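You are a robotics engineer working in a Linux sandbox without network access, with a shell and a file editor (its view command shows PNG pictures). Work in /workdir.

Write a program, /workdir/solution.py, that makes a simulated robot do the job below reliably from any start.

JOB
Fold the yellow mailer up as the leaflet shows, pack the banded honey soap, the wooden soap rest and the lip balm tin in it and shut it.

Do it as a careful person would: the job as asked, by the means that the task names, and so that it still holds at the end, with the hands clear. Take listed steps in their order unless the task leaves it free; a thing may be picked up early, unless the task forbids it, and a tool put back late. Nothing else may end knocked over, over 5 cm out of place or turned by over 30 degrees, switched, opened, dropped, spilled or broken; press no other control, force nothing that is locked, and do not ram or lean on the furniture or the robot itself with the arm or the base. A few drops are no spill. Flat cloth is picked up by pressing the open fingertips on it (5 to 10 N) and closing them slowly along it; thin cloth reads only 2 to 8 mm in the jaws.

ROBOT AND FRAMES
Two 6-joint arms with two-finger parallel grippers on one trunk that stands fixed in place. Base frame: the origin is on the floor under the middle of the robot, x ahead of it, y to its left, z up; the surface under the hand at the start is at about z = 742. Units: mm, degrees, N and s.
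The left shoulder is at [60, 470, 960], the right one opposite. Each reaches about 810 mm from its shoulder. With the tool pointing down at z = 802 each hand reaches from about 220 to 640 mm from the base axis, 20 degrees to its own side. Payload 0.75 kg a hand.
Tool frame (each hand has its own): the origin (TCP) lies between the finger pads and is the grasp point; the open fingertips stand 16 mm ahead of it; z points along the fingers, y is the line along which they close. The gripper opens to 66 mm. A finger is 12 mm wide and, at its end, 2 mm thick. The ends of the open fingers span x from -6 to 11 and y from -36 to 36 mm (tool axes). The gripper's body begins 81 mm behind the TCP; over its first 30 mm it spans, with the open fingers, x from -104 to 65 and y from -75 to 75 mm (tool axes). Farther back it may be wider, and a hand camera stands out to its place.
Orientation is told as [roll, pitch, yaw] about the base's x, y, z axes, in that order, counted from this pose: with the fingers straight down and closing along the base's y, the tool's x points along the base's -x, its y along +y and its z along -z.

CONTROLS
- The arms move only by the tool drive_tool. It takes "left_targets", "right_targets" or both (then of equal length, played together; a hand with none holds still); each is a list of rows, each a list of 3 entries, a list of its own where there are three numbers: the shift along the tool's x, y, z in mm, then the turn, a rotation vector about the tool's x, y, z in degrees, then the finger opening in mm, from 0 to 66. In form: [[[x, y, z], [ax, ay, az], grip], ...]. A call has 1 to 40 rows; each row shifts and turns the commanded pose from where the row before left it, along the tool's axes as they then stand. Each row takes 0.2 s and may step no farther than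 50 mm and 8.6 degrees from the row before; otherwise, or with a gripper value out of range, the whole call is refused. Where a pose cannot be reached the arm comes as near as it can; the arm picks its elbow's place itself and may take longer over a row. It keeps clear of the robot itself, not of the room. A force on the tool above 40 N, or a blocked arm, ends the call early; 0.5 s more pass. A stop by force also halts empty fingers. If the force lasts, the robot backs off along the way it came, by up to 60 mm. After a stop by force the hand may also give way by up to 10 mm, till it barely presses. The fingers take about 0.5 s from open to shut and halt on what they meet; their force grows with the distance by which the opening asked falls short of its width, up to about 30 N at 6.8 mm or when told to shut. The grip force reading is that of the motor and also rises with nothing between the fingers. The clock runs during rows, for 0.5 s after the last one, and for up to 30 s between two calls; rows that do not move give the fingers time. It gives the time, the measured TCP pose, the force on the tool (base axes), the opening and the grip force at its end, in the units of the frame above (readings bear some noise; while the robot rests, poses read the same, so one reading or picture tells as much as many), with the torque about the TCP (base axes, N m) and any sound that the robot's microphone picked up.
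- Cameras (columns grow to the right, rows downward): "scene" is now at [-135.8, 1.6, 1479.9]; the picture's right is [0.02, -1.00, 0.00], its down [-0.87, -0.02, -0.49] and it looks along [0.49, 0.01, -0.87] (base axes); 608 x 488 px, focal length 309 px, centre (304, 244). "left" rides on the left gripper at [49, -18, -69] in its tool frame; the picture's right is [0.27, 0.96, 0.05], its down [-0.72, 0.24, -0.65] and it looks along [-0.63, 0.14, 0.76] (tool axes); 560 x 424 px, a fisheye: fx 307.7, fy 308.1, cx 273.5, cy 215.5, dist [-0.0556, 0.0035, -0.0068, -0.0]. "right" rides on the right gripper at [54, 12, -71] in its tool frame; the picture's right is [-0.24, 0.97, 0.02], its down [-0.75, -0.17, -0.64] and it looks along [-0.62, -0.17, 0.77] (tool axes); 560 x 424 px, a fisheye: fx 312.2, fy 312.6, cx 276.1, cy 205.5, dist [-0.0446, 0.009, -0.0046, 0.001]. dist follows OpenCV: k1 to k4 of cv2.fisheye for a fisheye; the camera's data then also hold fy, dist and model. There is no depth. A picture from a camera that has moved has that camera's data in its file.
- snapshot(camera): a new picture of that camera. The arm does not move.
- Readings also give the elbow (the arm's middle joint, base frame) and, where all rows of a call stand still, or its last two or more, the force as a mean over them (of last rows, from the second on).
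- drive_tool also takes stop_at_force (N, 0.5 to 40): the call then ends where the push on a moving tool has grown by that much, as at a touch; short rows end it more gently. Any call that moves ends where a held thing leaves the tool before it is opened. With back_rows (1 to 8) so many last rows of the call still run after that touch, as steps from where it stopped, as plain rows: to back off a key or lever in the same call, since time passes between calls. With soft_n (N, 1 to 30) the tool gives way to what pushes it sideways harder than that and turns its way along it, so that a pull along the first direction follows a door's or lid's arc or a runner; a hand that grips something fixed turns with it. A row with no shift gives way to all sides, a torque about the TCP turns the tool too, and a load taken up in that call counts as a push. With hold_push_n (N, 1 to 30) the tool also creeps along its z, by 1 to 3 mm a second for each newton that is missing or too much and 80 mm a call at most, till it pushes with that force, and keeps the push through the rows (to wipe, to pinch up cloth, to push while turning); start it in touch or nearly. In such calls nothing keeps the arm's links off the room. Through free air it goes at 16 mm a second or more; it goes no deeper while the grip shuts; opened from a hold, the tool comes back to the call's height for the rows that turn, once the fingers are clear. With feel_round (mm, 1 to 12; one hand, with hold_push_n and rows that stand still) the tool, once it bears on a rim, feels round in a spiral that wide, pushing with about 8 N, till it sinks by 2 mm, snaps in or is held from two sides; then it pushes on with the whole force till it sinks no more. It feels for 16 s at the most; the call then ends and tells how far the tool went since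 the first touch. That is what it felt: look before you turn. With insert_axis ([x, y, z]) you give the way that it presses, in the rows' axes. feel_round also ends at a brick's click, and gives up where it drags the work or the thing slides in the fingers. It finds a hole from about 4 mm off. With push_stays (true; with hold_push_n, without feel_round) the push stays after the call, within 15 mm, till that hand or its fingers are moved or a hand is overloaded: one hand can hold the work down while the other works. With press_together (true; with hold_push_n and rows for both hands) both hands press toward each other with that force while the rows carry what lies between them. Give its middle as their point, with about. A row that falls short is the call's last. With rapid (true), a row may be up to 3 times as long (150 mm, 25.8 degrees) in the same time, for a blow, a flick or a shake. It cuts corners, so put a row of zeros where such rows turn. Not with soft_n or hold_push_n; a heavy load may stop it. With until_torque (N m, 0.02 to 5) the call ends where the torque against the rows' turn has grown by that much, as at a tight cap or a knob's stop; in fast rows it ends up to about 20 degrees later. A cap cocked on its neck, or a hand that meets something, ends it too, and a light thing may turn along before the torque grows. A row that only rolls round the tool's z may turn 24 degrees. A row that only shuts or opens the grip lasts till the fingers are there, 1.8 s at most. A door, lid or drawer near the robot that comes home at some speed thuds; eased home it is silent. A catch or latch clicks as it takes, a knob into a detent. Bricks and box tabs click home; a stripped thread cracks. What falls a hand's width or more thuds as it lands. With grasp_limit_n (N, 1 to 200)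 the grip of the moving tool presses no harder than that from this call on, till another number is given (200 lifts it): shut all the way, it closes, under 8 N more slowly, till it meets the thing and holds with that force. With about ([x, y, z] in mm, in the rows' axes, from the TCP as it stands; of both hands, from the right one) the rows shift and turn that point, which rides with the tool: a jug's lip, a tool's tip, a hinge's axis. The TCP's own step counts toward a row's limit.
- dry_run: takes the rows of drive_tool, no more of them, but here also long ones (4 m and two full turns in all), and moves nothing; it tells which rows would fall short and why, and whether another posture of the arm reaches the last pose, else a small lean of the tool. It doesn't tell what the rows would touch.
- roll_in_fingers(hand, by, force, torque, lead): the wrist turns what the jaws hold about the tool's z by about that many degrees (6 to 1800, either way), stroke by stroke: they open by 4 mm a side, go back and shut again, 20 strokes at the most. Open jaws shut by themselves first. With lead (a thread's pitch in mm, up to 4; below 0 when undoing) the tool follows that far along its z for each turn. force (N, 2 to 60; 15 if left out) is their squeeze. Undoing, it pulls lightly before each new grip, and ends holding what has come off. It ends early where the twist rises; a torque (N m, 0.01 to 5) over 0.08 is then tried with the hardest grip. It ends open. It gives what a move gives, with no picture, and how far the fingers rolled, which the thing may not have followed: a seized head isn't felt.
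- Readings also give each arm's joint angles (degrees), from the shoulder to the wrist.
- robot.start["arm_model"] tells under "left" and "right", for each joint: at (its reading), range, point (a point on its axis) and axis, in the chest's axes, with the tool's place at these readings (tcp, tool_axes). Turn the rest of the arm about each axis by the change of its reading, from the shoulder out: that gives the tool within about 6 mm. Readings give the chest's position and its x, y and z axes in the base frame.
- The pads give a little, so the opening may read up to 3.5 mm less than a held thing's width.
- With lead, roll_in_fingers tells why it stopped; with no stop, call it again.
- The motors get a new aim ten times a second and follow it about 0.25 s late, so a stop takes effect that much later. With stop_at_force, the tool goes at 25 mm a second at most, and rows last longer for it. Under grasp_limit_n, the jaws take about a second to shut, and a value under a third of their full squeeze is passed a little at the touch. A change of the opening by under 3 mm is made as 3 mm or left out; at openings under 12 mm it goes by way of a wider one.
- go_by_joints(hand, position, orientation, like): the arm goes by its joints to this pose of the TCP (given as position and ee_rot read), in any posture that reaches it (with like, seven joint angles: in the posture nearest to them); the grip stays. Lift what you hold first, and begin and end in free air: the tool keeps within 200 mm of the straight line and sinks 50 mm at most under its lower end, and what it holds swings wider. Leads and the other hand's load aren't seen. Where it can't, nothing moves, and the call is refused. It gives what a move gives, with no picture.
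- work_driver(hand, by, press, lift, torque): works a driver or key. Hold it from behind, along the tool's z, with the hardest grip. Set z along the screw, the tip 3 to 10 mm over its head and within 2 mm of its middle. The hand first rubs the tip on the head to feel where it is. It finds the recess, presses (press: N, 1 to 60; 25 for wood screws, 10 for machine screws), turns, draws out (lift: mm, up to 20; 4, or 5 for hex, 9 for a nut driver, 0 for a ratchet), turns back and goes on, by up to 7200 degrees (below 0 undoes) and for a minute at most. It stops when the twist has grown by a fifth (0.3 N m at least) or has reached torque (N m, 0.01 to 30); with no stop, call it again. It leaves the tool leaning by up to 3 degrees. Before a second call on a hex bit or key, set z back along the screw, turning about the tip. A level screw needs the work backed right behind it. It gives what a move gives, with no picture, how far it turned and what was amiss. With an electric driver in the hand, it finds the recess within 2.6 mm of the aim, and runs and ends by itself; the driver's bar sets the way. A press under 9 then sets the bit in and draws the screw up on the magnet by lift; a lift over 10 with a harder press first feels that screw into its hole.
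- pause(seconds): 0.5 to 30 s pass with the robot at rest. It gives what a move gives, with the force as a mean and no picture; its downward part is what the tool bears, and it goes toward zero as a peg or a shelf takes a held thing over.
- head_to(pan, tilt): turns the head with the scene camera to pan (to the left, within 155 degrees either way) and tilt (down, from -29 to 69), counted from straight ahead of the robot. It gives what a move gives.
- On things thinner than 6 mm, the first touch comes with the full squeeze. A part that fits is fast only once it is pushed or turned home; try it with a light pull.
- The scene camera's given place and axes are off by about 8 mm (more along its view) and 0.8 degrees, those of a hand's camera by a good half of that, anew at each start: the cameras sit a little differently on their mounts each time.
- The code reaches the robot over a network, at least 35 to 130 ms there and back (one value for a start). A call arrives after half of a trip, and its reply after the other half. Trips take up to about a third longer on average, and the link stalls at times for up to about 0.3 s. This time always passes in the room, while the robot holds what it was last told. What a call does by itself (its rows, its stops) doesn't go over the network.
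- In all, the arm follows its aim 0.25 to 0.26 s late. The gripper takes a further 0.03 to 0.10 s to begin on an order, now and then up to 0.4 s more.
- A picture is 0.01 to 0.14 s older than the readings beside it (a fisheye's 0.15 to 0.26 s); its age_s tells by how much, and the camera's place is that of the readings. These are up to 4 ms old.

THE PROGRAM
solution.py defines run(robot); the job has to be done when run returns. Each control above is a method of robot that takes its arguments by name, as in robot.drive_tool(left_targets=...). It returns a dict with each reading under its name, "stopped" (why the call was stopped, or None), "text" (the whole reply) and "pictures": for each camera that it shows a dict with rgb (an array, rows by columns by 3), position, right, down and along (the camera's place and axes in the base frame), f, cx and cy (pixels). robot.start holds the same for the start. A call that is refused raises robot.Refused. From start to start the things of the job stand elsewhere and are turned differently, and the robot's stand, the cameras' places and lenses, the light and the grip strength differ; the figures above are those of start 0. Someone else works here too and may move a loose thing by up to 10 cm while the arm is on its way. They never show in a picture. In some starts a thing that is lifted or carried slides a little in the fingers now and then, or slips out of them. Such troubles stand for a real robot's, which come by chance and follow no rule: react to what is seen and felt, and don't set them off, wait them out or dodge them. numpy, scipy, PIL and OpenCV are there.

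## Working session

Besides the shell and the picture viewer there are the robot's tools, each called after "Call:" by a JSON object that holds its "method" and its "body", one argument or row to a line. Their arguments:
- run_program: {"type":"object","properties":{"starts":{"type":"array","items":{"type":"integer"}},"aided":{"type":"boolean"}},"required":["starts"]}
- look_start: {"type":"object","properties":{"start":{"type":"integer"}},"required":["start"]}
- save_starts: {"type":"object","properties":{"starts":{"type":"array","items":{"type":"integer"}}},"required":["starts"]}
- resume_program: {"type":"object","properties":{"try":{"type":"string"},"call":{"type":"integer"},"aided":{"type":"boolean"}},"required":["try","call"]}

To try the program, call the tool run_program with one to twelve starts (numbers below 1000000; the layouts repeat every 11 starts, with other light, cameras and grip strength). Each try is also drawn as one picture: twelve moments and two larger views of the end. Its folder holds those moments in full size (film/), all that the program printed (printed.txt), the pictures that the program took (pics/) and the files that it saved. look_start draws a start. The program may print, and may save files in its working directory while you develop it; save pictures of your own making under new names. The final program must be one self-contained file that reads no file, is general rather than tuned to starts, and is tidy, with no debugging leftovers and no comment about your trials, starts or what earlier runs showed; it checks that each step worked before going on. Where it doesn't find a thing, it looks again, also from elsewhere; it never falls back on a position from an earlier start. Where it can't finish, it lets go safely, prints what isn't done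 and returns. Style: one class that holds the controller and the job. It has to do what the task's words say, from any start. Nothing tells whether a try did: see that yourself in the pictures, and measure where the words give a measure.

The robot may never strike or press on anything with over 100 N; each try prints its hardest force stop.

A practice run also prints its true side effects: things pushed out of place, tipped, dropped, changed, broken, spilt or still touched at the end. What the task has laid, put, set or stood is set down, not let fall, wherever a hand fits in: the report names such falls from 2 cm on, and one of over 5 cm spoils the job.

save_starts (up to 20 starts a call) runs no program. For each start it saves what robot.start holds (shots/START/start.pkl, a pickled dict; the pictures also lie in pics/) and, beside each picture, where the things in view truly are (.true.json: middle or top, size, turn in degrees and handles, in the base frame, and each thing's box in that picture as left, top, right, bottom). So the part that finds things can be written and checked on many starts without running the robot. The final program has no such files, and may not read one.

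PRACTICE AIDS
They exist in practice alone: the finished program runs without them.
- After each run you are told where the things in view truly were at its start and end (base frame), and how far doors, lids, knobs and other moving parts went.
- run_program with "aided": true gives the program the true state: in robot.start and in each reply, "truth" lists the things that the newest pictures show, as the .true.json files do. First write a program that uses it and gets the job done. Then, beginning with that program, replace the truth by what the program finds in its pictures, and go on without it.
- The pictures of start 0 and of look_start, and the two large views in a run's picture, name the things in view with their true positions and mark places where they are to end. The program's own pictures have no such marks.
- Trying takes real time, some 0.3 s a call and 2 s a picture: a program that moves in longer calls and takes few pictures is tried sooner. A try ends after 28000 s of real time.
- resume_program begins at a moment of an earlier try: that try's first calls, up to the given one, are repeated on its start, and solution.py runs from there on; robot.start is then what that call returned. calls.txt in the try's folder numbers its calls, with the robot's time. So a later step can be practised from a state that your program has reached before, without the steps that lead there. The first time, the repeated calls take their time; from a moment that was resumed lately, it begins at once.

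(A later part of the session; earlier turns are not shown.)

```bash
cd /workdir && sed -n 520,1020p solution.py
```

```text
            (wall - 17, ear - 2, wall - 4.3, ear - 26, 3), (wall + 0.92 * a, wing, lid - 27, wing, 5),
            (lid - 23, wing - 2, lid - 6.4, b - 10, 7), (lid + 3, c["tuck_b"], tuck - 24, c["tuck_b"], 4),
            (tuck, c["tuck_b"] - 24, tuck, 0, 10)]
        points, normals = [], []
        for u0, v0, u1, v1, count in stretches:
            share = (np.arange(count)[:, None] + 0.5) / count
            points.append([u0, v0, CARD] + share * [u1 - u0, v1 - v0, 0])
            normals.append(np.tile(unit([v0 - v1, u1 - u0, 0]), (count, 1)))
        points, normals = np.vstack(points), np.vstack(normals)
        return np.vstack([points, points * [1, -1, 1]]), np.vstack([normals, normals * [1, -1, 1]])

    def match_rim(self, view, reach, pose=None):
        """Seeks the step from card to mat across each point of the outline, up to reach pixels away."""
        points, normals = self.rim(self.size)
        pixels = self.project(view, self.in_room(points), pose)
        along = unit(self.project(view, self.in_room(points + np.cross(normals, UP)), pose) - pixels)
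        out = np.stack([-along[:, 1], along[:, 0]], 1)
        out *= np.sign(((self.project(view, self.in_room(points + normals), pose) - pixels) * out).sum(1))[:, None]
        return (*self.seek_step(view, pixels, out, reach, "mat"), out)

    def seek_step(self, view, pixels, out, reach, beyond):
        """Seeks where the card ends along each line through these pixels. Gives which were found, and where."""
        offsets = np.arange(-reach - 6, reach + 6.01, 0.5)
        line = pixels[:, None] + offsets[None, :, None] * out[:, None]
        yellow = self.sample(view["yellow"], line)
        drop = (yellow[:, 10:-14] - yellow[:, 14:-10]) * (
            (self.sample(view[beyond], line)[:, 24:] > 0.5) & (self.sample(view["card"], line)[:, 5:-19] > 0.5))
        best, index = drop.argmax(1), np.arange(len(pixels))
        found = (drop[index, best] > 15) & (best > 0) & (best < drop.shape[1] - 1)
        flank = yellow[index[:, None], best[:, None] + np.arange(6, 19)]
        shift = (((flank - flank[:, -1:]) / np.maximum(flank[:, :1] - flank[:, -1:], 1)).sum(1) - 6.5) / 2
        return found, pixels + out * (offsets[best + 12] + np.clip(shift, -2, 2))[:, None]

    def rim_errors(self, view, match, points, pose=None):
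        found, pixels, out = match
        return ((self.project(view, points[found], pose) - pixels[found]) * out[found]).sum(1)

    def find_blank(self, view):
        """Finds the flat blank in the scene picture. Gives the share of its outline that was seen."""
        x, y = np.meshgrid(np.arange(-100, 1000, 4.0), np.arange(-700, 700, 4.0), indexing="ij")
        pixels = self.project(view, np.stack([x, y, np.full_like(x, self.origin[2])], -1))
        card = self.sample(view["card"], pixels) - self.sample(view["mat"], pixels)
        points, normals = self.rim(self.size)
        best = -np.inf
        for yaw in range(-180, 180, 4):
            pattern = np.zeros((161, 161), np.float32)
            for depth in (-30, -20, -10, 10, 20):
                cells = np.round((points + depth * normals) @ turn(2, yaw).T / 4).astype(int) + 80
                np.add.at(pattern, (cells[:, 0], cells[:, 1]), -np.sign(depth))
            _, score, _, (column, row) = cv2.minMaxLoc(cv2.matchTemplate(card, pattern, cv2.TM_CCORR))
            if score > best:
                best, self.yaw = score, float(yaw)
                self.origin = np.array([x[row + 80, 0], y[0, column + 80], self.origin[2]])
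        usual = self.size.copy()
        for reach in (10, 6, 4, 2):
            match = self.match_rim(view, reach)

            def errors(p):
                self.origin, self.yaw, self.size = np.r_[p[:2], self.origin[2]], p[2], p[3:]
                return np.r_[self.rim_errors(view, match, self.in_room(self.rim(self.size)[0])), (p[3:] - usual) / 20]
            errors(least_squares(errors, np.r_[self.origin[:2], self.yaw, self.size], loss="soft_l1", f_scale=reach / 6).x)
        return match[0].mean()

    def align_camera(self, view):
        """The pose of a hand's camera from the blank's outline alone, or None."""
        place, axes = self.camera_pose(view)
        points, normals = self.rim(self.size)
        inside = self.in_room(np.vstack([points - 4 * normals, points - 12 * normals]))
        outside = self.in_room(np.vstack([points + 4 * normals, points + 12 * normals]))
        card, mat = (np.pad(view[k], 100) for k in ("card", "mat"))
        shifts = np.stack(np.meshgrid(np.arange(-60, 61, 4), np.arange(-60, 61, 4)), -1).reshape(-1, 1, 2)
        guesses = []
        for roll in range(-8, 9, 2):
            pose = place, axes @ turn(2, roll)
            hits = True
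            for image, where in ((card, inside), (mat, outside)):
                cells = np.clip(np.round(self.project(view, where, pose)).astype(int) + shifts + 100, 0,
                                np.array(card.shape[::-1]) - 1)
                hits = hits & image[cells[..., 1], cells[..., 0]]
            score = hits.sum(1)
            dx, dy = np.degrees(shifts[score.argmax(), 0] / view["f"])
            guesses.append((score.max(), to_rotvec(turn(2, roll) @ from_rotvec([dy, -dx, 0]))))
        results, rim = [], self.in_room(points)

        def posed(p):
            return place + p[:3], axes @ from_rotvec(p[3:])
        for _, swing in sorted(guesses, key=lambda g: -g[0])[:3]:
            p = np.r_[np.zeros(3), swing]
            for reach in (20, 12, 6, 3):
                match = self.match_rim(view, reach, posed(p))
                p = least_squares(lambda p: np.r_[self.rim_errors(view, match, rim, posed(p)), p[:3] / 20, p[3:] / 8],
                                  p, loss="cauchy", f_scale=reach / 5, max_nfev=12).x
            results.append(((np.abs(self.rim_errors(view, match, rim, posed(p))) < 1).sum(), posed(p)))
        agreed, pose = max(results, key=lambda r: r[0])
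        return pose if agreed >= 35 else None

    def adjust(self, views, matches):
        """Fits the blank, the joints' zeros and the cameras' seats to all pictures of the outline."""
        cameras = HANDS + ("scene",)
        spread = np.r_[[1.0, 0.6, 0.6, 3, 3, 3] * 2, [5, 5, 5, 0.4, 0.4, 0.4] * 2, [8, 8, 10, 0.8, 0.8, 0.8]]

        def errors(p):
            self.origin, self.yaw, self.size = p[:3], p[3], p[4:7]
            self.zero = dict(zip(HANDS, p[7:19].reshape(2, 6)))
            self.mount = dict(zip(cameras, p[19:].reshape(3, 6)))
            rim = self.in_room(self.rim(self.size)[0])
            seen = np.concatenate([self.rim_errors(v, m, rim) for v, m in zip(views, matches)])
            felt = [self.lowest(hand, q) - self.origin[2] - CARD for hand, q in self.touches]
            return np.r_[np.sign(seen) * np.sqrt(2 * np.sqrt(1 + seen ** 2) - 2), 6 * np.array(felt), 1.5 * p[7:] / spread]
        start = np.concatenate([self.origin, [self.yaw], self.size] + [self.zero[h] for h in HANDS]
                               + [self.mount[c] for c in cameras])
        return np.median(np.abs(errors(least_squares(errors, start, x_scale="jac", max_nfev=30).x)))

    def turn_head(self, gaze):
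        self.robot.head_to(pan=gaze[0], tilt=gaze[1])
        self.dwell(0.5)

    def overview(self):
        """Finds the flat blank with the head's camera, the hands out of the way."""
        self.park()
        for self.gaze in GAZES:
            self.turn_head(self.gaze)
            scene = self.look("scene")
            if self.find_blank(scene) > 0.5:
                return scene
        raise Unfinished("the flat mailer was not found")

    def views_of_blank(self, hand):
        """Pictures of the blank from several postures of an arm, each with the outline that was found in it."""
        stands = [((-20, 110, 200), (-10, -10, -90)), ((30, 190, 90), (0, 35, -90)), ((90, 70, 110), (5, 5, -170)),
                  ((-60, 90, 110), (25, 0, -40)), ((-50, 80, 130), (-15, 25, 0)), ((0, 20, 140), (0, 15, 75)),
                  ((-45, 265, 165), (5, 25, -75))]
        for offset, attitude in stands:
            tip, axes = self.origin + np.array(offset) * [1, SIDE[hand], 1], self.attitude(hand, *attitude)
            tip[0] = np.clip(tip[0], 300, 470)
            while self.stretch(hand, tip, axes) > 580:
                tip[1] += 5 * SIDE[hand]
            self.move(hand, dict(tip=tip, axes=axes, grip=66, wait=2), step=40, free=True)
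            view = self.look(hand)
            pose = self.align_camera(view)
            if pose:
                yield view, self.match_rim(view, 2, pose)
        self.move(hand, self.parked(hand), step=40, free=True)

    def survey(self):
        """Measures the blank and, from pictures of it, how far each arm and camera is from its readings."""
        for _ in range(3):
            scene = self.overview()
            seen = [list(self.views_of_blank(hand)) for hand in HANDS]
            match = self.match_rim(scene, 2)
            unmoved = self.match_rim(self.look("scene"), 2)[0].sum() > 0.85 * match[0].sum()
            if unmoved and min(map(len, seen)) >= 4:
                views, matches = zip((scene, match), *seen[0], *seen[1])
                self.adjust(views, matches)
                if self.adjust(views, [self.match_rim(v, 4) for v in views]) < 1:
                    self.model = self.make_model()
                    return
        raise Unfinished("the blank could not be measured")

    # ------------------------------------------------------------------ the mailer as it is folded

    def edges(self, view, frames):
        """The panels' edges in a picture: which face bounds each, its pixel and outward normal, whether it shows and stands free."""
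        pose = self.camera_pose(view)
        points, along, out, normal = self.outline(frames)
        rays, far = unit(points - pose[0]), np.linalg.norm(points - pose[0], axis=1)
        across = unit(np.cross(along, rays))
        across *= np.sign((across * out).sum(1) + 1e-9)[:, None]
        face = np.sign((across * normal).sum(1))[:, None] * CARD / 2
        pixels = self.project(view, points + face * normal, pose)
        outward = unit(self.project(view, points + face * normal + across, pose) - pixels)
        shows = (self.first_hit(frames, pose[0], rays) > far - 4) & (self.model["length"] > 0)
        free = shows & np.isinf(self.first_hit(frames, pose[0], unit(points + 4 * across - pose[0])))
        return face, pixels, outward, shows, free

    def cover(self, views, state):
        """How much card, less background, the mailer would cover in the pictures, in square mm."""
        points, total = self.outline(self.frames(state))[0], 0.0
        for view in views:
            canvas = np.zeros(view["card"].shape, np.uint8)
            pixels = np.round(8 * self.project(view, points, view["pose"])).astype(np.int32)
            for corners in np.split(pixels, np.flatnonzero(np.diff(self.model["panel"])) + 1):
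                cv2.fillPoly(canvas, [corners], 1, shift=3)
            covered = canvas.view(bool)
            total += view["scale"] ** 2 * (np.count_nonzero(covered & view["card"]) - np.count_nonzero(covered & view["clear"]))
        return total

    def on_lines(self, views, state):
        """How well the edges within the outline lie on the dull lines of the cut card and on changes of shade, in mm of edge."""
        frames, total = self.frames(state), 0.0
        points = self.outline(frames)[0]
        for view in views:
            _, _, outward, shows, _ = self.edges(view, frames)
            pixels, step = self.project(view, points[shows], view["pose"]), outward[shows] * (1 + 2 / view["scale"])
            inner, middle, outer = (self.sample(view["shade"], pixels + k * step) for k in (-1, 0, 1))
            contrast = (inner + outer) / 2 - middle + 0.3 * np.abs(inner - outer)
            within = self.sample(view["card"], pixels - 1.5 * step) * self.sample(view["card"], pixels + 1.5 * step)
            total += self.model["length"][shows] @ (within * (np.tanh(np.maximum(contrast, 0) / 0.3) - 0.2))
        return total

    def scan(self, views, state, name, angles, weight):
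        """The state with this crease at the best of these angles. weight tells how much the covered area counts."""
        mask = np.arange(len(state)) == 3 + CREASES.index(name)
        return max((np.where(mask, angle, state) for angle in angles),
                   key=lambda s: self.on_lines(views, s) + (weight and weight * self.cover(views, s)))

    def match_edges(self, view, state, reach):
        """Seeks the step from card to background across the edges that stand free, up to reach pixels away."""
        face, pixels, outward, _, free = self.edges(view, self.frames(state))
        found, pixels = self.seek_step(view, pixels, outward, reach, "clear")
        return face, free.sum(), (found & free, pixels, outward)

    def fit(self, views, state, loose):
        """Fits the mailer's place and its loose creases to the free edges. Also gives the share of them that agree."""
        index, first = [0, 1, 2] + [3 + CREASES.index(name) for name in loose], state
        state = state.copy()

        def misses(p):
            state[index] = p
            points, _, _, normal = self.outline(self.frames(state))
            return np.concatenate([self.rim_errors(view, match, points + face * normal, view["pose"])
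                                   for view, (face, _, match) in zip(views, matches)])
        for reach in (10, 6, 4):
            matches = [self.match_edges(view, state, round(reach / view["scale"]) + 1) for view in views]
            best = least_squares(lambda p: np.r_[damped(misses(p), reach / 5), (p - first[index]) / 10], state[index], max_nfev=8)
            left = misses(best.x)
        return state, np.count_nonzero(np.abs(left) < 2) / max(sum(free for _, free, _ in matches), 1)

    def search(self, views, state, loose):
        """Climbs to the state that covers the card best."""
        moves = np.eye(len(state))[[0, 1, 2] + [3 + CREASES.index(name) for name in loose if name in ("back wall", "lid")]]
        moves[2] /= 3
        best = self.cover(views, state)
        for size in (24, 12, 6, 3):
            for _ in range(12):
                before = best
                for move in np.vstack([moves, -moves]) * size:
                    score = self.cover(views, state + move)
                    if score > best + 30:
                        best, state = score, state + move
                if best == before:
                    break
        return state

    def interpret(self, views, worked):
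        """Takes the mailer's place and folds from pictures. The creases that were worked on may stand at any angle."""
        for view in views:
            view["pose"] = self.camera_pose(view)
            view["scale"] = np.linalg.norm(view["pose"][0] - self.origin) / view["f"]
        held = set() if len(views) > 2 else {"front wall"}
        loose = [name for name in CREASES if name in self.loose - held or name in worked]
< truncated lines 252-265 >
...folded, with the head's camera and those of these hands."""
        before = self.state()
        for gaze in GAZES[1:] + (self.gaze,):
            views = [self.look(camera) for camera in ("scene",) + hands]
            self.agreed = self.interpret(views, worked)
            if self.agreed < 0.4:
                places = [np.r_[x, y, yaw, before[3:]]
                          for x in range(260, 561, 50) for y in range(-250, 251, 50) for yaw in range(-60, 61, 20)]
                self.adopt(max(places, key=partial(self.cover, views)))
                self.interpret(views, ())
            moved = np.linalg.norm(self.origin[:2] - before[:2]) > 15
            if self.agreed < 0.6 or moved:
                self.agreed = self.interpret(views, worked)
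            if self.agreed > 0.3:
                if moved and len(hands) < 2:
                    raise Hindered("the mailer is not where the hand was to hold it")
                return views[0]
            self.adopt(before)
            self.turn_head(gaze)
        raise Hindered("the mailer was lost from sight")

    # ------------------------------------------------------------------ finding the things

    @staticmethod
    def looks(name, cell, yaw, scale):
        """How a thing stands out from the mat from above, in red, blue and brightness, and the area that counts."""
        length, width, _ = np.array(THINGS[name]) * scale
        x, y = np.mgrid[-64:64.1:cell, -64:64.1:cell]
        along, across = np.abs(x * cos(yaw) + y * sin(yaw)), np.abs(y * cos(yaw) - x * sin(yaw))
        outside = np.hypot(x, y) - 0.47 * width if name == TIN else np.maximum(along - length / 2, across - width / 2)
        white, honey, wood = (0.25, 0.1, 0.3), (0.35, -0.5, 0.17), (0.5, 0.0, -0.35)
        tint = np.where((along < 0.26 * length)[..., None], white, honey) if name == SOAP else white if name == TIN else wood
        picture, area = np.clip(0.5 - outside / (cell + 2), 0, 1)[..., None] * tint, outside < 7 + 3 * cell
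        picture = (picture - picture[area].mean(0)) * area[..., None]
        return picture / np.linalg.norm(picture), area.astype(float)

    def match_thing(self, name, view, low, high, cell, yaws, scales):
        """The best match for a thing between two corners on the table."""
        x, y = np.mgrid[low[0]:high[0]:cell, low[1]:high[1]:cell]
        pixels = self.project(view, np.stack([x, y, np.full_like(x, self.origin[2] + THINGS[name][2])], -1))
        red, green, blue = cv2.split(np.log(8 + cv2.GaussianBlur(cv2.remap(
            view["colour"], pixels.astype(np.float32), None, cv2.INTER_LINEAR, borderValue=MAT.tolist()), (0, 0), 0.6 + 1.4 / cell)))
        layers = [np.clip(red - green, -0.4, 0.5), np.maximum(blue - green, -0.9), np.maximum(green, 3.8) / 2]
        grey = np.log(8 + np.median(view["colour"][np.abs(view["colour"][..., 1] - 38) < 25], 0))
        own = {SOAP: (blue - green < -0.25) | (green > 5), REST: (red - green > grey[0] - grey[1] + 0.1) & (blue - green > -0.5),
               TIN: (green > 4.85) & (blue - green > -0.2)}[name].astype(np.float32)
        best = dict(score=-1.0)
        for yaw in yaws:
            for scale in scales:
                picture, area = self.looks(name, cell, yaw, scale)
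                spread = cv2.filter2D(sum(layer ** 2 for layer in layers), -1, area) - sum(
                    cv2.filter2D(layer, -1, area) ** 2 for layer in layers) / area.sum()
                scores = sum(cv2.filter2D(layer, -1, picture[..., k]) for k, layer in enumerate(layers))
                scores /= np.sqrt(spread + 0.002 * area.sum())
                scores *= np.minimum(cv2.filter2D(own, -1, area) / (0.25 * area.sum()), 1)
                spot = np.unravel_index(scores.argmax(), scores.shape)
                if scores[spot] > best["score"]:
                    best = dict(name=name, score=scores[spot], place=np.array([x[spot], y[spot]]), yaw=yaw,
                                size=np.array(THINGS[name]) * scale)
        return best

    def spot(self, name, view, low=(210, -620), high=(720, 680)):
        return self.match_thing(name, view, low, high, 4.0, [0] if name == TIN else range(0, 180, 15), [1])

    def find(self, name):
        """Seeks a thing on the table, with the head turned several ways and then with the hands' cameras."""
        self.park()
        thing = self.spot(name, self.look("scene"))
        if thing["score"] < 0.53:
            self.aside(*HANDS)
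            sightings = [thing] + [self.spot(name, self.look(hand)) for hand in HANDS]
            for gaze in GAZES[1:] + (self.gaze,):
                self.turn_head(gaze)
                sightings.append(self.spot(name, self.look("scene")))
            thing = max(sightings, key=lambda sighting: sighting["score"])
        return thing if thing["score"] > 0.45 else None

    def pinpoint(self, hand, thing):
        """The thing's exact place and turn, from the camera of the hand above it."""
        name, view = thing["name"], self.look(hand)
        thing = self.spot(name, view, thing["place"] - 150, thing["place"] + 150)
        yaws = [0] if name == TIN else thing["yaw"] + np.arange(-10, 10.1, 2.5)
        return self.match_thing(name, view, thing["place"] - 76, thing["place"] + 76, 1.0, yaws, np.linspace(0.92, 1.1, 5))


    # ------------------------------------------------------------------ holding and shifting the mailer

    def feel_card(self, *hands):
        """Lowers shut fingers till they rest on the flat card, and notes where they touch."""
        for _ in range(12):
            free = [h for h in hands if self.miss(h)[2] < 4]
            if not free:
                self.touches += [(h, self.read_joints(h)) for h in hands]
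                return
            self.move_both({h: [dict(tip=self.aimed(h)[0] - 5 * UP)] for h in free})
        raise Unfinished("the table was not felt")

    def touch_blank(self):
        """Sets both hands' fingertips on the flat blank, one at each side. Gives the spots, in the mailer's frame."""
        c = self.cut(self.size)

        def spot(hand):
            side_wall = self.in_room((15, (c["b"] + c["h"] / 2) * SIDE[hand], 0))
            back_ear = self.in_room((c["a"] + c["h"] / 2, (c["b"] + 12) * SIDE[hand], 0))
            return side_wall if side_wall[0] > 275 else back_ear
        self.move_both({h: [dict(tip=spot(h) + z * UP, axes=self.attitude(h, 0, 0, 0), grip=0, step=step)
                            for z, step in ((100, 40), (14 if self.touches else 32, 15))] for h in HANDS}, free=True)
        self.feel_card(*HANDS)
        return {h: self.in_mailer(self.tip(h)[0]) for h in HANDS}

    def drag_blank(self):
        """Drags the flat blank to its place, square to the robot."""
        spots = self.touch_blank()
        paths = {h: [dict(tip=self.in_room(spots[h]), push=-7 * UP, step=4, wait=2)] for h in HANDS}
        start, start_yaw = self.origin, self.yaw
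        count = int(max(np.linalg.norm(self.home - start[:2]) + 2.3 * abs(start_yaw), 30) / 6)
        for share in np.arange(1, count + 1) / count:
            self.origin, self.yaw = start + share * np.r_[self.home - start[:2], 0], start_yaw * (1 - share)
            for hand, path in paths.items():
                tip = self.in_room(spots[hand])
                path.append(dict(tip=tip, axes=self.attitude(hand, 0, 0, 0), push=3.5 * unit(tip - path[-1]["tip"]) - 7 * UP))
        self.move_both(paths)
        self.let_go(*HANDS)

    def hold(self, hand, u, v, attitude, force, via=(0, 0, 100)):
        """Presses the card on the table with the fingertips."""
        self.move(hand, self.at(hand, np.add((u, v, 0), via), attitude, grip=0, step=40),
                  self.at(hand, (u + via[0], v, 16), attitude, step=15), self.at(hand, (u, v, 14), attitude, step=8), free=True)
        self.move(hand, self.at(hand, (u, v, CARD + 1), attitude, step=4), dict(push=-force * UP, wait=1))

    def let_go(self, *hands, rise=80.0, out=0.0):
        """Takes the push away and lifts the hands."""
        self.move_both({h: [dict(tip=self.tip(h)[0], wait=1), dict(tip=self.tip(h)[0] + 8 * UP, step=4),
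                            dict(tip=self.tip(h)[0] + (0, out * SIDE[h], rise), step=20)] for h in hands})

    def expect_card(self, hand):
        if self.reading[hand + "_grip_width"] < CARD - 2.2:
            raise Hindered(f"the card is not in the {hand} hand's jaws")

    def lift_edge(self, hand, edge, force, radius, angle):
        """Lifts the flat blank's front edge with the pad of one finger pressed against it, so far that it stays off the table."""
        edge, out = np.array([*edge, 0.0]), np.array([-1.0, 0.0, 0.0])

        def at(away, up, **more):
            return self.at(hand, edge + away * out + up * UP, (6, 0, -90), -33, **more)
        self.move(hand, at(8, 80, grip=66, step=40), at(8, 12, step=15), free=True)
        self.move(hand, at(8, -1, step=4), *[at(-2, -1, push=-share * force * out, step=3) for share in (0.4, 0.7, 1)])
        self.move(hand, at(-2, 3, push=-force * out, step=2),
                  *[at(radius * (cos(t) - 1) - 2, radius * sin(t), push=200 / radius * cos(t) * UP - force * cos(t) * out)
                    for t in np.linspace(0, angle, 5)[1:]], step=6)
        self.move(hand, at(12, radius * sin(angle) + 5, step=8))

    # ------------------------------------------------------------------ front and back wall

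    def on_wall(self, angle, radius, v):
        """A point on the outer face of the front wall, folded by this angle."""
        return np.array([-self.size[1] / 2 - radius * cos(angle) - CARD / 2 * sin(angle), v,
                         radius * sin(angle) + CARD / 2 * (1 - cos(angle))])

    def raise_back(self):
        """Folds the back wall's crease right over: the base is turned over onto the lid, then the whole is set upright."""
        c = self.cut(self.size)
        a, b, h = c["a"], c["b"], c["h"]
        radius = 2 * a + h
        self.hold("right", a + 0.65 * h, b - 25, (-15, 30, 0), 15)
        self.locate("left")
        self.lift_edge("left", (-a - h, -25), 5, radius, 25)

        def against(t, force, off=0.0):
            ahead, inward, v, down, grip = (np.interp(t, (30, 90), ends) for ends in ((12, 2), (4, 38), (-25, 50), (14, 28), (66, 20)))
            return self.at("left", (a - radius * cos(t) + 3 - off, v, radius * sin(t) - down), (ahead, inward, -90), -grip / 2,
                           grip=grip, push=(force, 0, 0))

        def pinched(tilt, wall, shift, force, v=50, inward=38, **more):
            point = (a + shift - 2 * a * cos(tilt) - (h - 30) * cos(wall), v, 2 * a * sin(tilt) + (h - 30) * sin(wall) + 2)
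            return self.at("left", point, (0, inward, -90, wall - 90), push=-force * UP, **more)
        self.move("left", against(7, 0, 16), against(4.5, 0, 16), step=12)
        self.move("left", *[against(t, 4) for t in (4.5, 4.5, 10, 20, 30)], *[against(t, 2) for t in range(40, 91, 10)], step=8)
        self.move("left", pinched(92, 92, 0, 0, grip=8, wait=1), dict(grip=0, wait=2), dict(push=-4 * UP))
        self.expect_card("left")
        self.move("right", dict(push=0 * UP, wait=1), self.at("right", (a + h, b, 30), (-5, 35, 0), step=10),
                  self.at("right", (a + h, b + 130, 150), (-5, 20, -20)))
        self.move("left", pinched(100, 95, 5, 3), pinched(114, 100, 8, 2), pinched(130, 108, -5, 2), pinched(143, 120, -20, 4), step=8)
        self.dwell(9)
        self.move("left", pinched(115, 105, -15, 0), pinched(90, 85, -15, 0), pinched(72, 70, -15, 0), dict(grip=18, wait=1),
                  pinched(72, 70, -15, 0, 25, 0), dict(grip=0, wait=3), step=10)
        self.move("left", pinched(80, 52, -30, 0, 25, 0), pinched(55, 52, 0, 0, 25, 0), step=8)
        self.move("left", pinched(35, 60, 0, 2, 25, 0), pinched(15, 80, 0, 3, 25, 0), step=8)
        self.move("left", pinched(0, 95, 0, 3, 25, 0), pinched(0, 115, 0, 4, 25, 0), step=8)
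        self.move("left", pinched(0, 75, 0, 0, 25, 0), dict(grip=40, wait=1))
        self.let_go("left")

    def raise_front(self):
        """Pushes the front wall far past upright and holds it there, so that it springs back to about square."""
        c = self.cut(self.size)
        a, b, h = c["a"], c["b"], c["h"]
        self.hold("right", h - a + 8, b - 22, (-3, 38, 25), 12)
        self.locate("left")

        def against(t, force):
            grip, radius, ahead, inward = (np.interp(t, (30, 80, 125), values)
                                           for values in ((66, 24, 16), (h - 3, h - 10, h - 6), (12, 20, 20), (0, 15, 15)))
            v, way = np.interp(t, (60, 120), (54 - b, 68 - b)), np.interp(t, (70, 125, 138), (70, 125, 172))
            point = self.on_wall(t, radius, v) - max(12 * cos(t), 0) * UP
            return self.at("left", point, (ahead, inward, -90), -grip / 2, grip=grip, push=force * np.array([sin(way), 0, cos(way)]))
        self.move("left", *[self.at("left", (-a - h - 3, 54 - b, z), (12, 0, -90), -33, grip=66) for z in (100, 25)], free=True)
        self.move("left", *[against(t, 3) for t in range(40, 111, 10)], step=5)
        self.move("left", against(125, 4), against(140, 6), step=5)
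        self.let_go("right", rise=60, out=50)
        self.move("left", against(156, 14), step=5)
        self.dwell(9)
        self.move("left", *[against(t, 0) for t in (125, 100, 90)],
                  self.at("left", self.on_wall(65, h, 68 - b), (20, 15, -90), -12), step=8)
        self.let_go("left")

    # ------------------------------------------------------------------ ears

    def round_ear(self, sense, height, radius, angle):
        """A point on a circle about the crease of a front (sense -1) or back ear (1), this far up its wall."""
        wall = self.folds["back wall" if sense > 0 else "front wall"]
        along, inward = np.array([sense * cos(wall), 0, sin(wall)]), np.array([-sense * sin(wall), 0, cos(wall)])
        corner = np.array([sense * self.size[1] / 2, self.size[0] / 2 - 3 + radius * cos(angle), CARD / 2])
        return corner + height * along + radius * sin(angle) * inward

    def on_front_wall(self, hand, angle, out=0.0, **more):
        """A station with the jaws round the front wall when it stands at this angle."""
        radius = self.size[2] - 26 + out
        point = (-self.size[1] / 2 - radius * cos(angle), self.size[0] / 2 - 50, radius * sin(angle) + CARD / 2)
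        return self.at(hand, point, (0, 12, 90, max(angle, 70) - 90), **more)

    def hold_front_wall(self, hand, angle):
        """Takes the mailer by its front wall, brings it to its place and holds it down, with that wall at this angle."""
        now = self.folds["front wall"]
        self.move(hand, self.on_front_wall(hand, now, 80, grip=44), self.on_front_wall(hand, now, step=15), free=True)
        self.move(hand, dict(grip=0, wait=2), self.on_front_wall(hand, angle), step=4)
        self.expect_card(hand)
        self.folds["front wall"] = angle
```

```bash
cd /workdir && sed -n 1020,1330p solution.py
```

```text
        self.folds["front wall"] = angle
        if np.linalg.norm(self.origin[:2] - self.home) > 12 or abs(self.yaw) > 4:
            self.origin, self.yaw = np.r_[self.home, self.origin[2]], 0.0
        self.move(hand, self.on_front_wall(hand, angle), dict(push=-6 * UP, wait=1), step=5)

    def unhand(self, *hands):
        """Opens the jaws round a wall and lifts them off it."""
        self.move_both({h: [dict(push=0 * UP), dict(grip=40, wait=2), dict(tip=self.aimed(h)[0] + 75 * UP, step=15)] for h in hands})

    def fold_front_ear(self, hand):
        """One finger walks the ear round to the inside of the wall, then the jaws pinch it flat."""
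        wall = self.round_ear(-1, 25, 28, 180)
        start = self.round_ear(-1, 25, 33, min(self.folds[hand + " front ear"], 45)) - (32, 0, 0)

        def finger(point, **more):
            grip = np.clip(point[0] - wall[0] + 28, 15, 66)
            return self.at(hand, point, (0, 8, 90), -grip / 2, grip=grip, **more)
        self.move(hand, finger(start + 70 * UP), finger(start, step=15), free=True)
        self.move(hand, *[finger(self.round_ear(-1, 25, 33, t)) for t in range(-10, 151, 20)], step=8)
        self.move(hand, self.at(hand, wall + (3, 0, 0), (0, 8, 90), grip=20), dict(grip=0, wait=3), step=5)
        self.move(hand, finger(wall + (12, 0, 0)), *[finger(self.round_ear(-1, 30, 33, t)) for t in (130, 100, 70, 50)],
                  finger(self.round_ear(-1, 30, 33, 50) + 70 * UP, step=20), step=12)

    def fold_back_ear(self, hand):
        """The shut fingers walk the ear round and press it on the foot of the wall."""
        def finger(t, force=0.0, **more):
            height, *attitude = (np.interp(t, (30, 90, 140), values)
                                 for values in ((16, 14, 12), (-8, 9, 13), (52, 34, 8), (-90, -135, -165)))
            return self.at(hand, self.round_ear(1, height, 36, t), attitude, grip=0, push=(force, 0, 0), **more)
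        start = self.round_ear(1, 20, 40, 0) + (22, 0, 0)
        self.move(hand, *[self.at(hand, start + off, (-12, 52, -90), grip=0) for off in ((0, 45, 70), (0, 30, 12))], free=True)
        self.move(hand, self.at(hand, start, (-12, 52, -90)), *[finger(t) for t in range(10, 91, 20)], step=8)
        self.move(hand, *[finger(t) for t in range(110, 151, 20)], finger(164, 2.5, wait=2), step=8)
        self.move(hand, *[finger(t) for t in (140, 110, 80, 60)],
                  self.at(hand, self.round_ear(1, 14, 60, 45) + 70 * UP, (0, 35, -90)), step=12)

    # ------------------------------------------------------------------ side walls

    def raise_side(self, hand):
        """Raises an outer side wall. The other hand tips the mailer up by its front wall to let the fingers under the edge."""
        c = self.cut(self.size)
        b, radius, holder = c["b"], c["h"] + c["top"] + c["inner"], OTHER[hand]

        def finger(v, z, force=0.0):
            u, inward, spin = (np.interp(z, (0, 100), ends) for ends in ((-15, -10), (36, 24), (0, 30)))
            return self.at(hand, (u, v, z), (0, inward, spin), grip=0, push=(0, -force, 0))
        self.hold_front_wall(holder, 80)
        self.locate(hand)
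        self.move(hand, finger(b + radius + 12, 100), finger(b + radius + 12, 20), free=True)
        self.move_both({holder: [dict(tip=self.aimed(holder)[0] + 28 * UP)], hand: [finger(b + radius + 10, 4)]}, step=6)
        self.move(hand, finger(b + radius - 6, 4, 1.5), step=4)
        self.move_both({holder: [self.on_front_wall(holder, 88, step=4), dict(push=-7 * UP)],
                        hand: [finger(b + radius - 8, 12, 1.5)]}, step=2)
        self.move(hand, *[finger(b + radius * cos(t) - 3, radius * sin(t) - 18, max(2 - t / 30, 0)) for t in (20, 30, 45, 60, 75)],
                  finger(b - 8, radius - 30), step=8)
        self.move(holder, self.on_front_wall(holder, 88, push=-5 * UP, wait=2), step=3)
        self.move(hand, finger(b + 40, radius - 30), finger(b + 110, radius - 35), finger(b + 130, radius + 20), step=12)
        self.unhand(holder)

    def astride(self, hand, grip, height, **more):
        """A station with the outer finger on the outside of the upright side wall."""
        return self.at(hand, (-6, self.size[0] / 2 + 2, height), (10, grip / 12 - 1, -180), -grip / 2, grip=grip, **more)

    def roll_side(self, hand):
        """Rolls the inner half of a raised side wall over the ears. Ends with the double wall in the jaws."""
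        c = self.cut(self.size)
        b, h, radius = c["b"], c["h"], c["inner"] - 14

        def outside(v, z, **more):
            return self.at(hand, (-6, b + v, z), (10, 5, -180), 33, grip=66, **more)

        def finger(outer, inner):
            return outside(h * cos(outer) + radius * cos(inner) + 3 * sin(inner),
                           h * sin(outer) + radius * sin(inner) + 3 - 2 * cos(inner))
        slopes, spans = np.cumsum([self.folds[hand + part] for part in SIDE_CREASES]), np.array([h, c["top"], c["inner"]])
        end, height = max(zip(np.cumsum(spans * cos(slopes)), np.cumsum(spans * sin(slopes))))
        under = max(0.8 * height - 4, 8)
        self.move(hand, outside(end + 22, 125), outside(end + 22, under, step=15), free=True)
        if self.miss(hand)[2] > 5:
            raise Hindered("the fingers came down on the side wall")
        self.move(hand, outside(0.8 * end, under + 4), finger(45, 70), finger(62, 100), finger(72, 130), finger(80, 160), step=8)
        self.move(hand, finger(85, 180), finger(87, 197), step=5)
        if self.miss(hand)[2] > 7:
            self.move(hand, finger(85, 170), finger(70, 120), step=6)
            raise Hindered("the inner wall caught on the way down")
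        self.move(hand, self.astride(hand, 44, h - 28), self.astride(hand, 36, 13), step=4)

    def lock_side(self, hand):
        """Squeezes the double wall shut at its foot, then eases the grip and strokes down till the tabs click into their slots."""
        wanted = self.clicks + 2
        self.move(hand, *[self.astride(hand, grip, 14, wait=2) for grip in (24, 16, 10)], step=4)
        for force in (15, 15, 19, 23, 26):
            self.move(hand, self.astride(hand, 10, 14 + 0.4 * force, step=4), dict(grip=6.5, wait=4), dict(push=-force * UP, wait=5),
                      dict(grip=9.7, wait=6))
            if self.clicks >= wanted:
                break
        self.move(hand, self.astride(hand, 10, 16, step=4))

    def press_wall_top(self, hand):
        """Presses the inner edge of a side wall's top, so that the tabs go right home."""
        def top(above, **more):
            return self.at(hand, (-12, self.size[0] / 2 - 7, self.size[2] + CARD + above), (14, -5, -100), **more)
        self.move(hand, top(40), top(12, grip=0, step=10, wait=2), free=True)
        self.move(hand, top(0, step=4), dict(push=-10 * UP, wait=5))
        self.let_go(hand, rise=40)

    def draw_back_wall(self, hand):
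        """Takes a back ear and turns it down onto the base, which sets the back wall upright."""
        a = self.size[1] / 2

        def on(t, **more):
            point = (a - 30 * sin(t) + 28 * cos(t), self.size[0] / 2 - 3, 30 * cos(t) + 28 * sin(t) + CARD / 2)
            return self.at(hand, point, (t - 66, 0, -180), **more)
        now = self.folds["back wall"]
        above = on(now, grip=44)
        self.move(hand, dict(above, tip=above["tip"] + 70 * UP), on(now, step=15), free=True)
        self.move(hand, dict(grip=0, wait=2), on(90, push=-5 * UP, wait=1), step=3)

    # ------------------------------------------------------------------ packing

    def holding(self, hand):
        return self.reading[hand + "_grip_width"] > 30 and self.reading[hand + "_finger_force"] > 8 and self.grip[hand] == 0

    def grasp_axes(self, hand, thing):
        """Tool axes with the jaws across the thing's width and the gripper's body clear of the mailer."""
        spin = (thing["yaw"] * SIDE[hand] + 195) % 180 - 195
        card = self.outline(self.frames(self.state()))[0]
        point = np.r_[thing["place"], self.origin[2]]
        body = np.array([(-110, 0, -130), (-70, 0, -130), (0, 65, -105), (0, -65, -105), (50, 0, -100), (0, 45, -50), (0, -45, -50)])

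        def room(axes):
            if abs(self.joints_for(hand, point, axes)[5]) > 168:
                return -1
            return min(np.linalg.norm(card[:, None] - (point + body @ axes.T), axis=2).min(), 50)
        spins = (-150, -180, -110, -30, 20) if thing["name"] == TIN else (spin, spin + 180)
        return max((self.attitude(hand, 0, 0, spin) @ turn(1, 10) for spin in spins), key=room)

    def lower(self, hand, place, axes, *heights):
        """Brings the lower fingertip to these heights over the table, one after the other. Tells whether the hand met nothing."""
        for height in heights:
            tip = np.r_[place, self.origin[2] + height + max(33 * abs(axes[2, 1]) - 3, 0)]
            self.move(hand, dict(tip=tip, axes=axes, grip=66), step=np.interp(height, (20, 100), (5, 20)), free=height > 20)
            if self.miss(hand)[2] > 7:
                return False
        return True

    def hover(self, hand, thing, lean):
        """Brings the open jaws just over a thing, the hand leaning this far toward the mailer.

        Gives the thing as it was last seen, or None where the hand met something."""
        for _ in range(5):
            away = unit(np.r_[thing["place"] - self.home, 0])
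            axes = from_rotvec(lean * np.cross(away, UP)) @ self.grasp_axes(hand, thing)
            if np.linalg.norm(to_rotvec(self.aimed(hand)[1].T @ axes)) > 20:
                high = [np.r_[place, self.origin[2] + 245] for place in (self.aimed(hand)[0][:2], thing["place"])]
                self.move(hand, dict(tip=high[0]), dict(tip=high[1], axes=axes, grip=66), free=True)
            heights = (125, 100) if self.aimed(hand)[0][2] > self.origin[2] + 150 else (100,)
            if not self.lower(hand, thing["place"], axes, *heights):
                return None
            self.dwell(0.5)
            before, thing = thing, self.pinpoint(hand, thing)
            if thing["score"] < 0.4:
                raise Hindered(f"the {thing['name']} is no longer where it was seen")
            if np.linalg.norm(thing["place"] - before["place"]) < 6 and abs(sin(thing["yaw"] - before["yaw"])) < 0.1:
                break
        axes = turn(2, (thing["yaw"] - before["yaw"] + 90) % 180 - 90) @ axes
        return thing if self.lower(hand, thing["place"], axes, 33) else None

    def pick(self, hand, thing):
        """Takes a thing from the table and lifts it a little, leaning away from what stands beside it. Gives the thing as last seen."""
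        for lean in (0, 12):
            seen = self.hover(hand, thing, lean)
            if seen:
                thing = seen
                self.settle(hand, 1.2)
                if self.lower(hand, thing["place"], self.aimed(hand)[1], 14, 5):
                    self.move(hand, dict(grip=0, wait=4))
                    break
            self.move(hand, dict(tip=self.tip(hand)[0] + 30 * UP), step=10)
        if self.grip[hand] or abs(self.reading[hand + "_grip_width"] + 1 - thing["size"][1]) > 7:
            self.move(hand, dict(grip=66, wait=3), dict(tip=self.aimed(hand)[0] + 60 * UP), step=15)
            raise Hindered(f"the fingers missed the {thing['name']}")
        self.move(hand, dict(tip=self.aimed(hand)[0] + 10 * UP), step=5)
        return thing

    def carry(self, hand, *stations, step=20.0, free=False):
        self.move(hand, *stations, step=step, free=free)
        if not self.holding(hand):
            raise Hindered("a thing slipped out of the fingers")

    def set_down(self, hand, level=0.0):
        """Lowers what the hand holds till it rests at this level over the table, and opens the jaws a little."""
        self.move(hand, dict(tip=np.r_[self.aimed(hand)[0][:2], self.origin[2] + level + 5], push=-3 * UP, wait=2), step=3)
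        self.move(hand, dict(push=0 * UP), dict(grip=min(self.reading[hand + "_grip_width"] + 7, 66), wait=3))

    def elbow_room(self, x, y):
        """How far these places on the table are from where the blank and the fingers will go."""
        c = self.cut(self.size)
        span = c["b"] + 2 * c["h"]
        u, v = x - self.home[0], np.abs(y - self.home[1])
        room = [np.hypot(np.maximum(np.maximum(front - u, u - back), 0), np.maximum(v - side, 0))
                for front, back, side in ((-60, 25, span + 50), (-130, 105, span + 12), (105, 290, c["b"] + c["h"]))]
        state = self.state()
        way = np.r_[self.home - state[:2], -state[2], np.zeros(len(CREASES))]
        swept = np.vstack([self.outline(self.frames(state + share * way))[0][:, :2] for share in np.linspace(0.2, 1, 9)])
        return np.min(room + [cKDTree(swept).query(np.stack([x, y], -1))[0]], 0)

    def make_room(self):
        """Sets the things to be packed aside where they lie in the way of the folding."""
        for name in (TIN, REST, SOAP):
            self.step(f"setting the {name} aside", partial(self.set_aside, name), partial(self.out_of_way, name), check_first=True)

    def out_of_way(self, name):
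        thing = self.find(name)
        return bool(thing) and self.elbow_room(*thing["place"]) > 0.55 * thing["size"][0]

    def set_aside(self, name):
        """Moves a thing to the nearest free place that is out of the way, its length pointing ahead."""
        thing = self.find(name)
        if not thing:
            raise Unfinished(f"the {name} was not found")
        view, radius = self.look("scene"), 0.55 * thing["size"][0]
        x, y = np.mgrid[180:720:4.0, -640:680:4.0]
        far = np.hypot(x - thing["place"][0], y - thing["place"][1])
        pixels = self.project(view, np.stack([x, y, np.full_like(x, self.origin[2])], -1))
        bare = (self.sample(view["mat"] | view["card"], pixels) > 0.5) | (far < radius + 25)
        free = 4 * cv2.distanceTransform(cv2.medianBlur(bare.astype(np.uint8), 5), cv2.DIST_L2, 3)
        cost = (far + 30 * np.maximum(radius + 14 - self.elbow_room(x, y), 0) + 4 * np.maximum(radius + 45 - free, 0)
                + 30 * np.maximum(np.abs(x - 425) - 125, 0))
        best = np.unravel_index(cost.argmin(), cost.shape)
        hand = HANDS[int(thing["place"][1] < self.origin[1])]
        self.pick(hand, thing)
        axes = self.grasp_axes(hand, dict(thing, place=(x[best], y[best]), yaw=0))
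        self.carry(hand, dict(tip=np.array([x[best], y[best], self.origin[2] + 15]), axes=axes), step=8)
        self.set_down(hand)
        self.move(hand, dict(tip=self.aimed(hand)[0] + 60 * UP, grip=66), step=8)

    def put_in(self, hand, thing):
        """Lets a thing down along the back wall: soap and rest each in its half of the mailer, the tin on the rest."""
        c, name = self.cut(self.size), thing["name"]
        u, v, level = min(c["a"] - thing["size"][0] / 2 - 1, 3), min(c["b"] - thing["size"][1] / 2 - 32, 40), CARD
        if name == TIN:
            u, v, level = 3, np.clip(SIDE[hand] * self.packed[REST], -v - 3, v + 3), CARD + THINGS[REST][2]
        elif name == REST and SIDE[hand] * self.packed[SOAP] > 0:
            v = -v

        def over(u, v, z, **more):
            return self.at(hand, (u, v, z), (14, 0, -180), **more)
        tip, axes = self.aimed(hand)
        path = [dict(tip=tip + 25 * UP, step=10)]
        if axes[0, 0] < 0.85 and abs(tip[1]) < 325:
            path.append(dict(tip=np.array([min(tip[0], 510), 325 * SIDE[hand], tip[2] + 25])))
        self.carry(hand, *path, over(-55, 270, 40), over(-30, c["b"] + 75, 40), free=True)
        self.carry(hand, over(-25, c["b"] + 50, c["h"] + 30), over(u - 14, v, c["h"] + 30), free=True)
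        for shift in (0, 6, -6, 12):
            self.carry(hand, over(u + shift, v, c["h"] + 22), over(u + shift, v, c["h"] - 8), step=8)
            if self.miss(hand)[2] < 6:
                break
        self.carry(hand, over(u + shift, v, level + 20), step=8)
        self.set_down(hand, level)
        self.move(hand, over(u - 8, v, level + 40, step=5), over(-25, v, c["h"] + 25, step=12), over(-50, v + 90, c["h"] + 45))

    def pack(self, name):
        thing = self.find(name)
        if not thing:
            raise Unfinished(f"the {name} was not found")
        hand = HANDS[int(thing["place"][1] < self.origin[1])]
        self.put_in(hand, self.pick(hand, thing))

    def interior(self):
        """Places along the mailer's inside, and the colours there against the card's red, each a mean over a thing's width."""
        view, c = self.locate(*HANDS), self.cut(self.size)
        u, v = np.mgrid[-24:30:2.0, 10 - c["b"]:c["b"] - 10:2.0]
        pixels = self.project(view, self.in_room(np.stack([u, v, np.full_like(u, 22)], -1)))
        colours = [np.convolve(self.sample(layer, pixels).mean(0), np.ones(23) / 23, "valid") for layer in cv2.split(view["colour"])]
        return v[0, 11:-11], np.array(colours) / np.median(view["colour"][view["card"], 0])

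    def lies_inside(self, name, before):
        """Whether the thing has come into the mailer: the rest darkens it, the others whiten it. Notes how far to the left it lies."""
        places, now = self.interior()
        change = 1 - now[0] / before[0] if name == REST else now[2] - before[2]
        if change.max() < 0.22:
            return False
        self.packed[name] = places[change > 0.85 * change.max()].mean()
        return True

    # ------------------------------------------------------------------ lid

    def hold_lid(self, hand):
        """Takes the upright lid from above, over the tuck flap, and presses the mailer on the table with it."""
        c = self.cut(self.size)

        def above(height, v=5, u=0, **more):
            return self.at(hand, (c["a"] + u, v, c["h"] + c["lid"] + height), (0, 16, 90), **more)
        self.move(hand, above(c["tuck"] + 25, 190, -60, grip=66), above(c["tuck"] + 22, 20), free=True)
        self.move(hand, above(-8, step=12), free=True)
        self.move(hand, dict(grip=0, wait=3), dict(push=-7 * UP))

    def fold_wing(self, hand):
        """One finger walks a wing round to the inside of the upright lid, then the jaws pinch it flat."""
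        c = self.cut(self.size)

        def round_wing(radius, t, off=(0, 0, 0), **more):
            point = (c["a"] - radius * sin(t), c["lid_b"] + radius * cos(t), c["h"] + 0.56 * c["lid"])
            return self.at(hand, np.add(point, off), (0, 62, -90), **more)

        def finger(t, off=(0, 0, 0), force=0.0):
            radius = c["wing"] - np.interp(t, (90, 140), (15, 20))
            grip = np.clip(radius * sin(t) + 26, 15, 66)
            return round_wing(radius, t, off, jaw=-grip / 2, grip=grip, push=(-force * cos(t), -force * sin(t), 0))
        self.move(hand, finger(0, (0, 30, 85)), finger(0, (25, 35, 30)), dict(finger(0, (25, 0, 0)), step=15), free=True)
```

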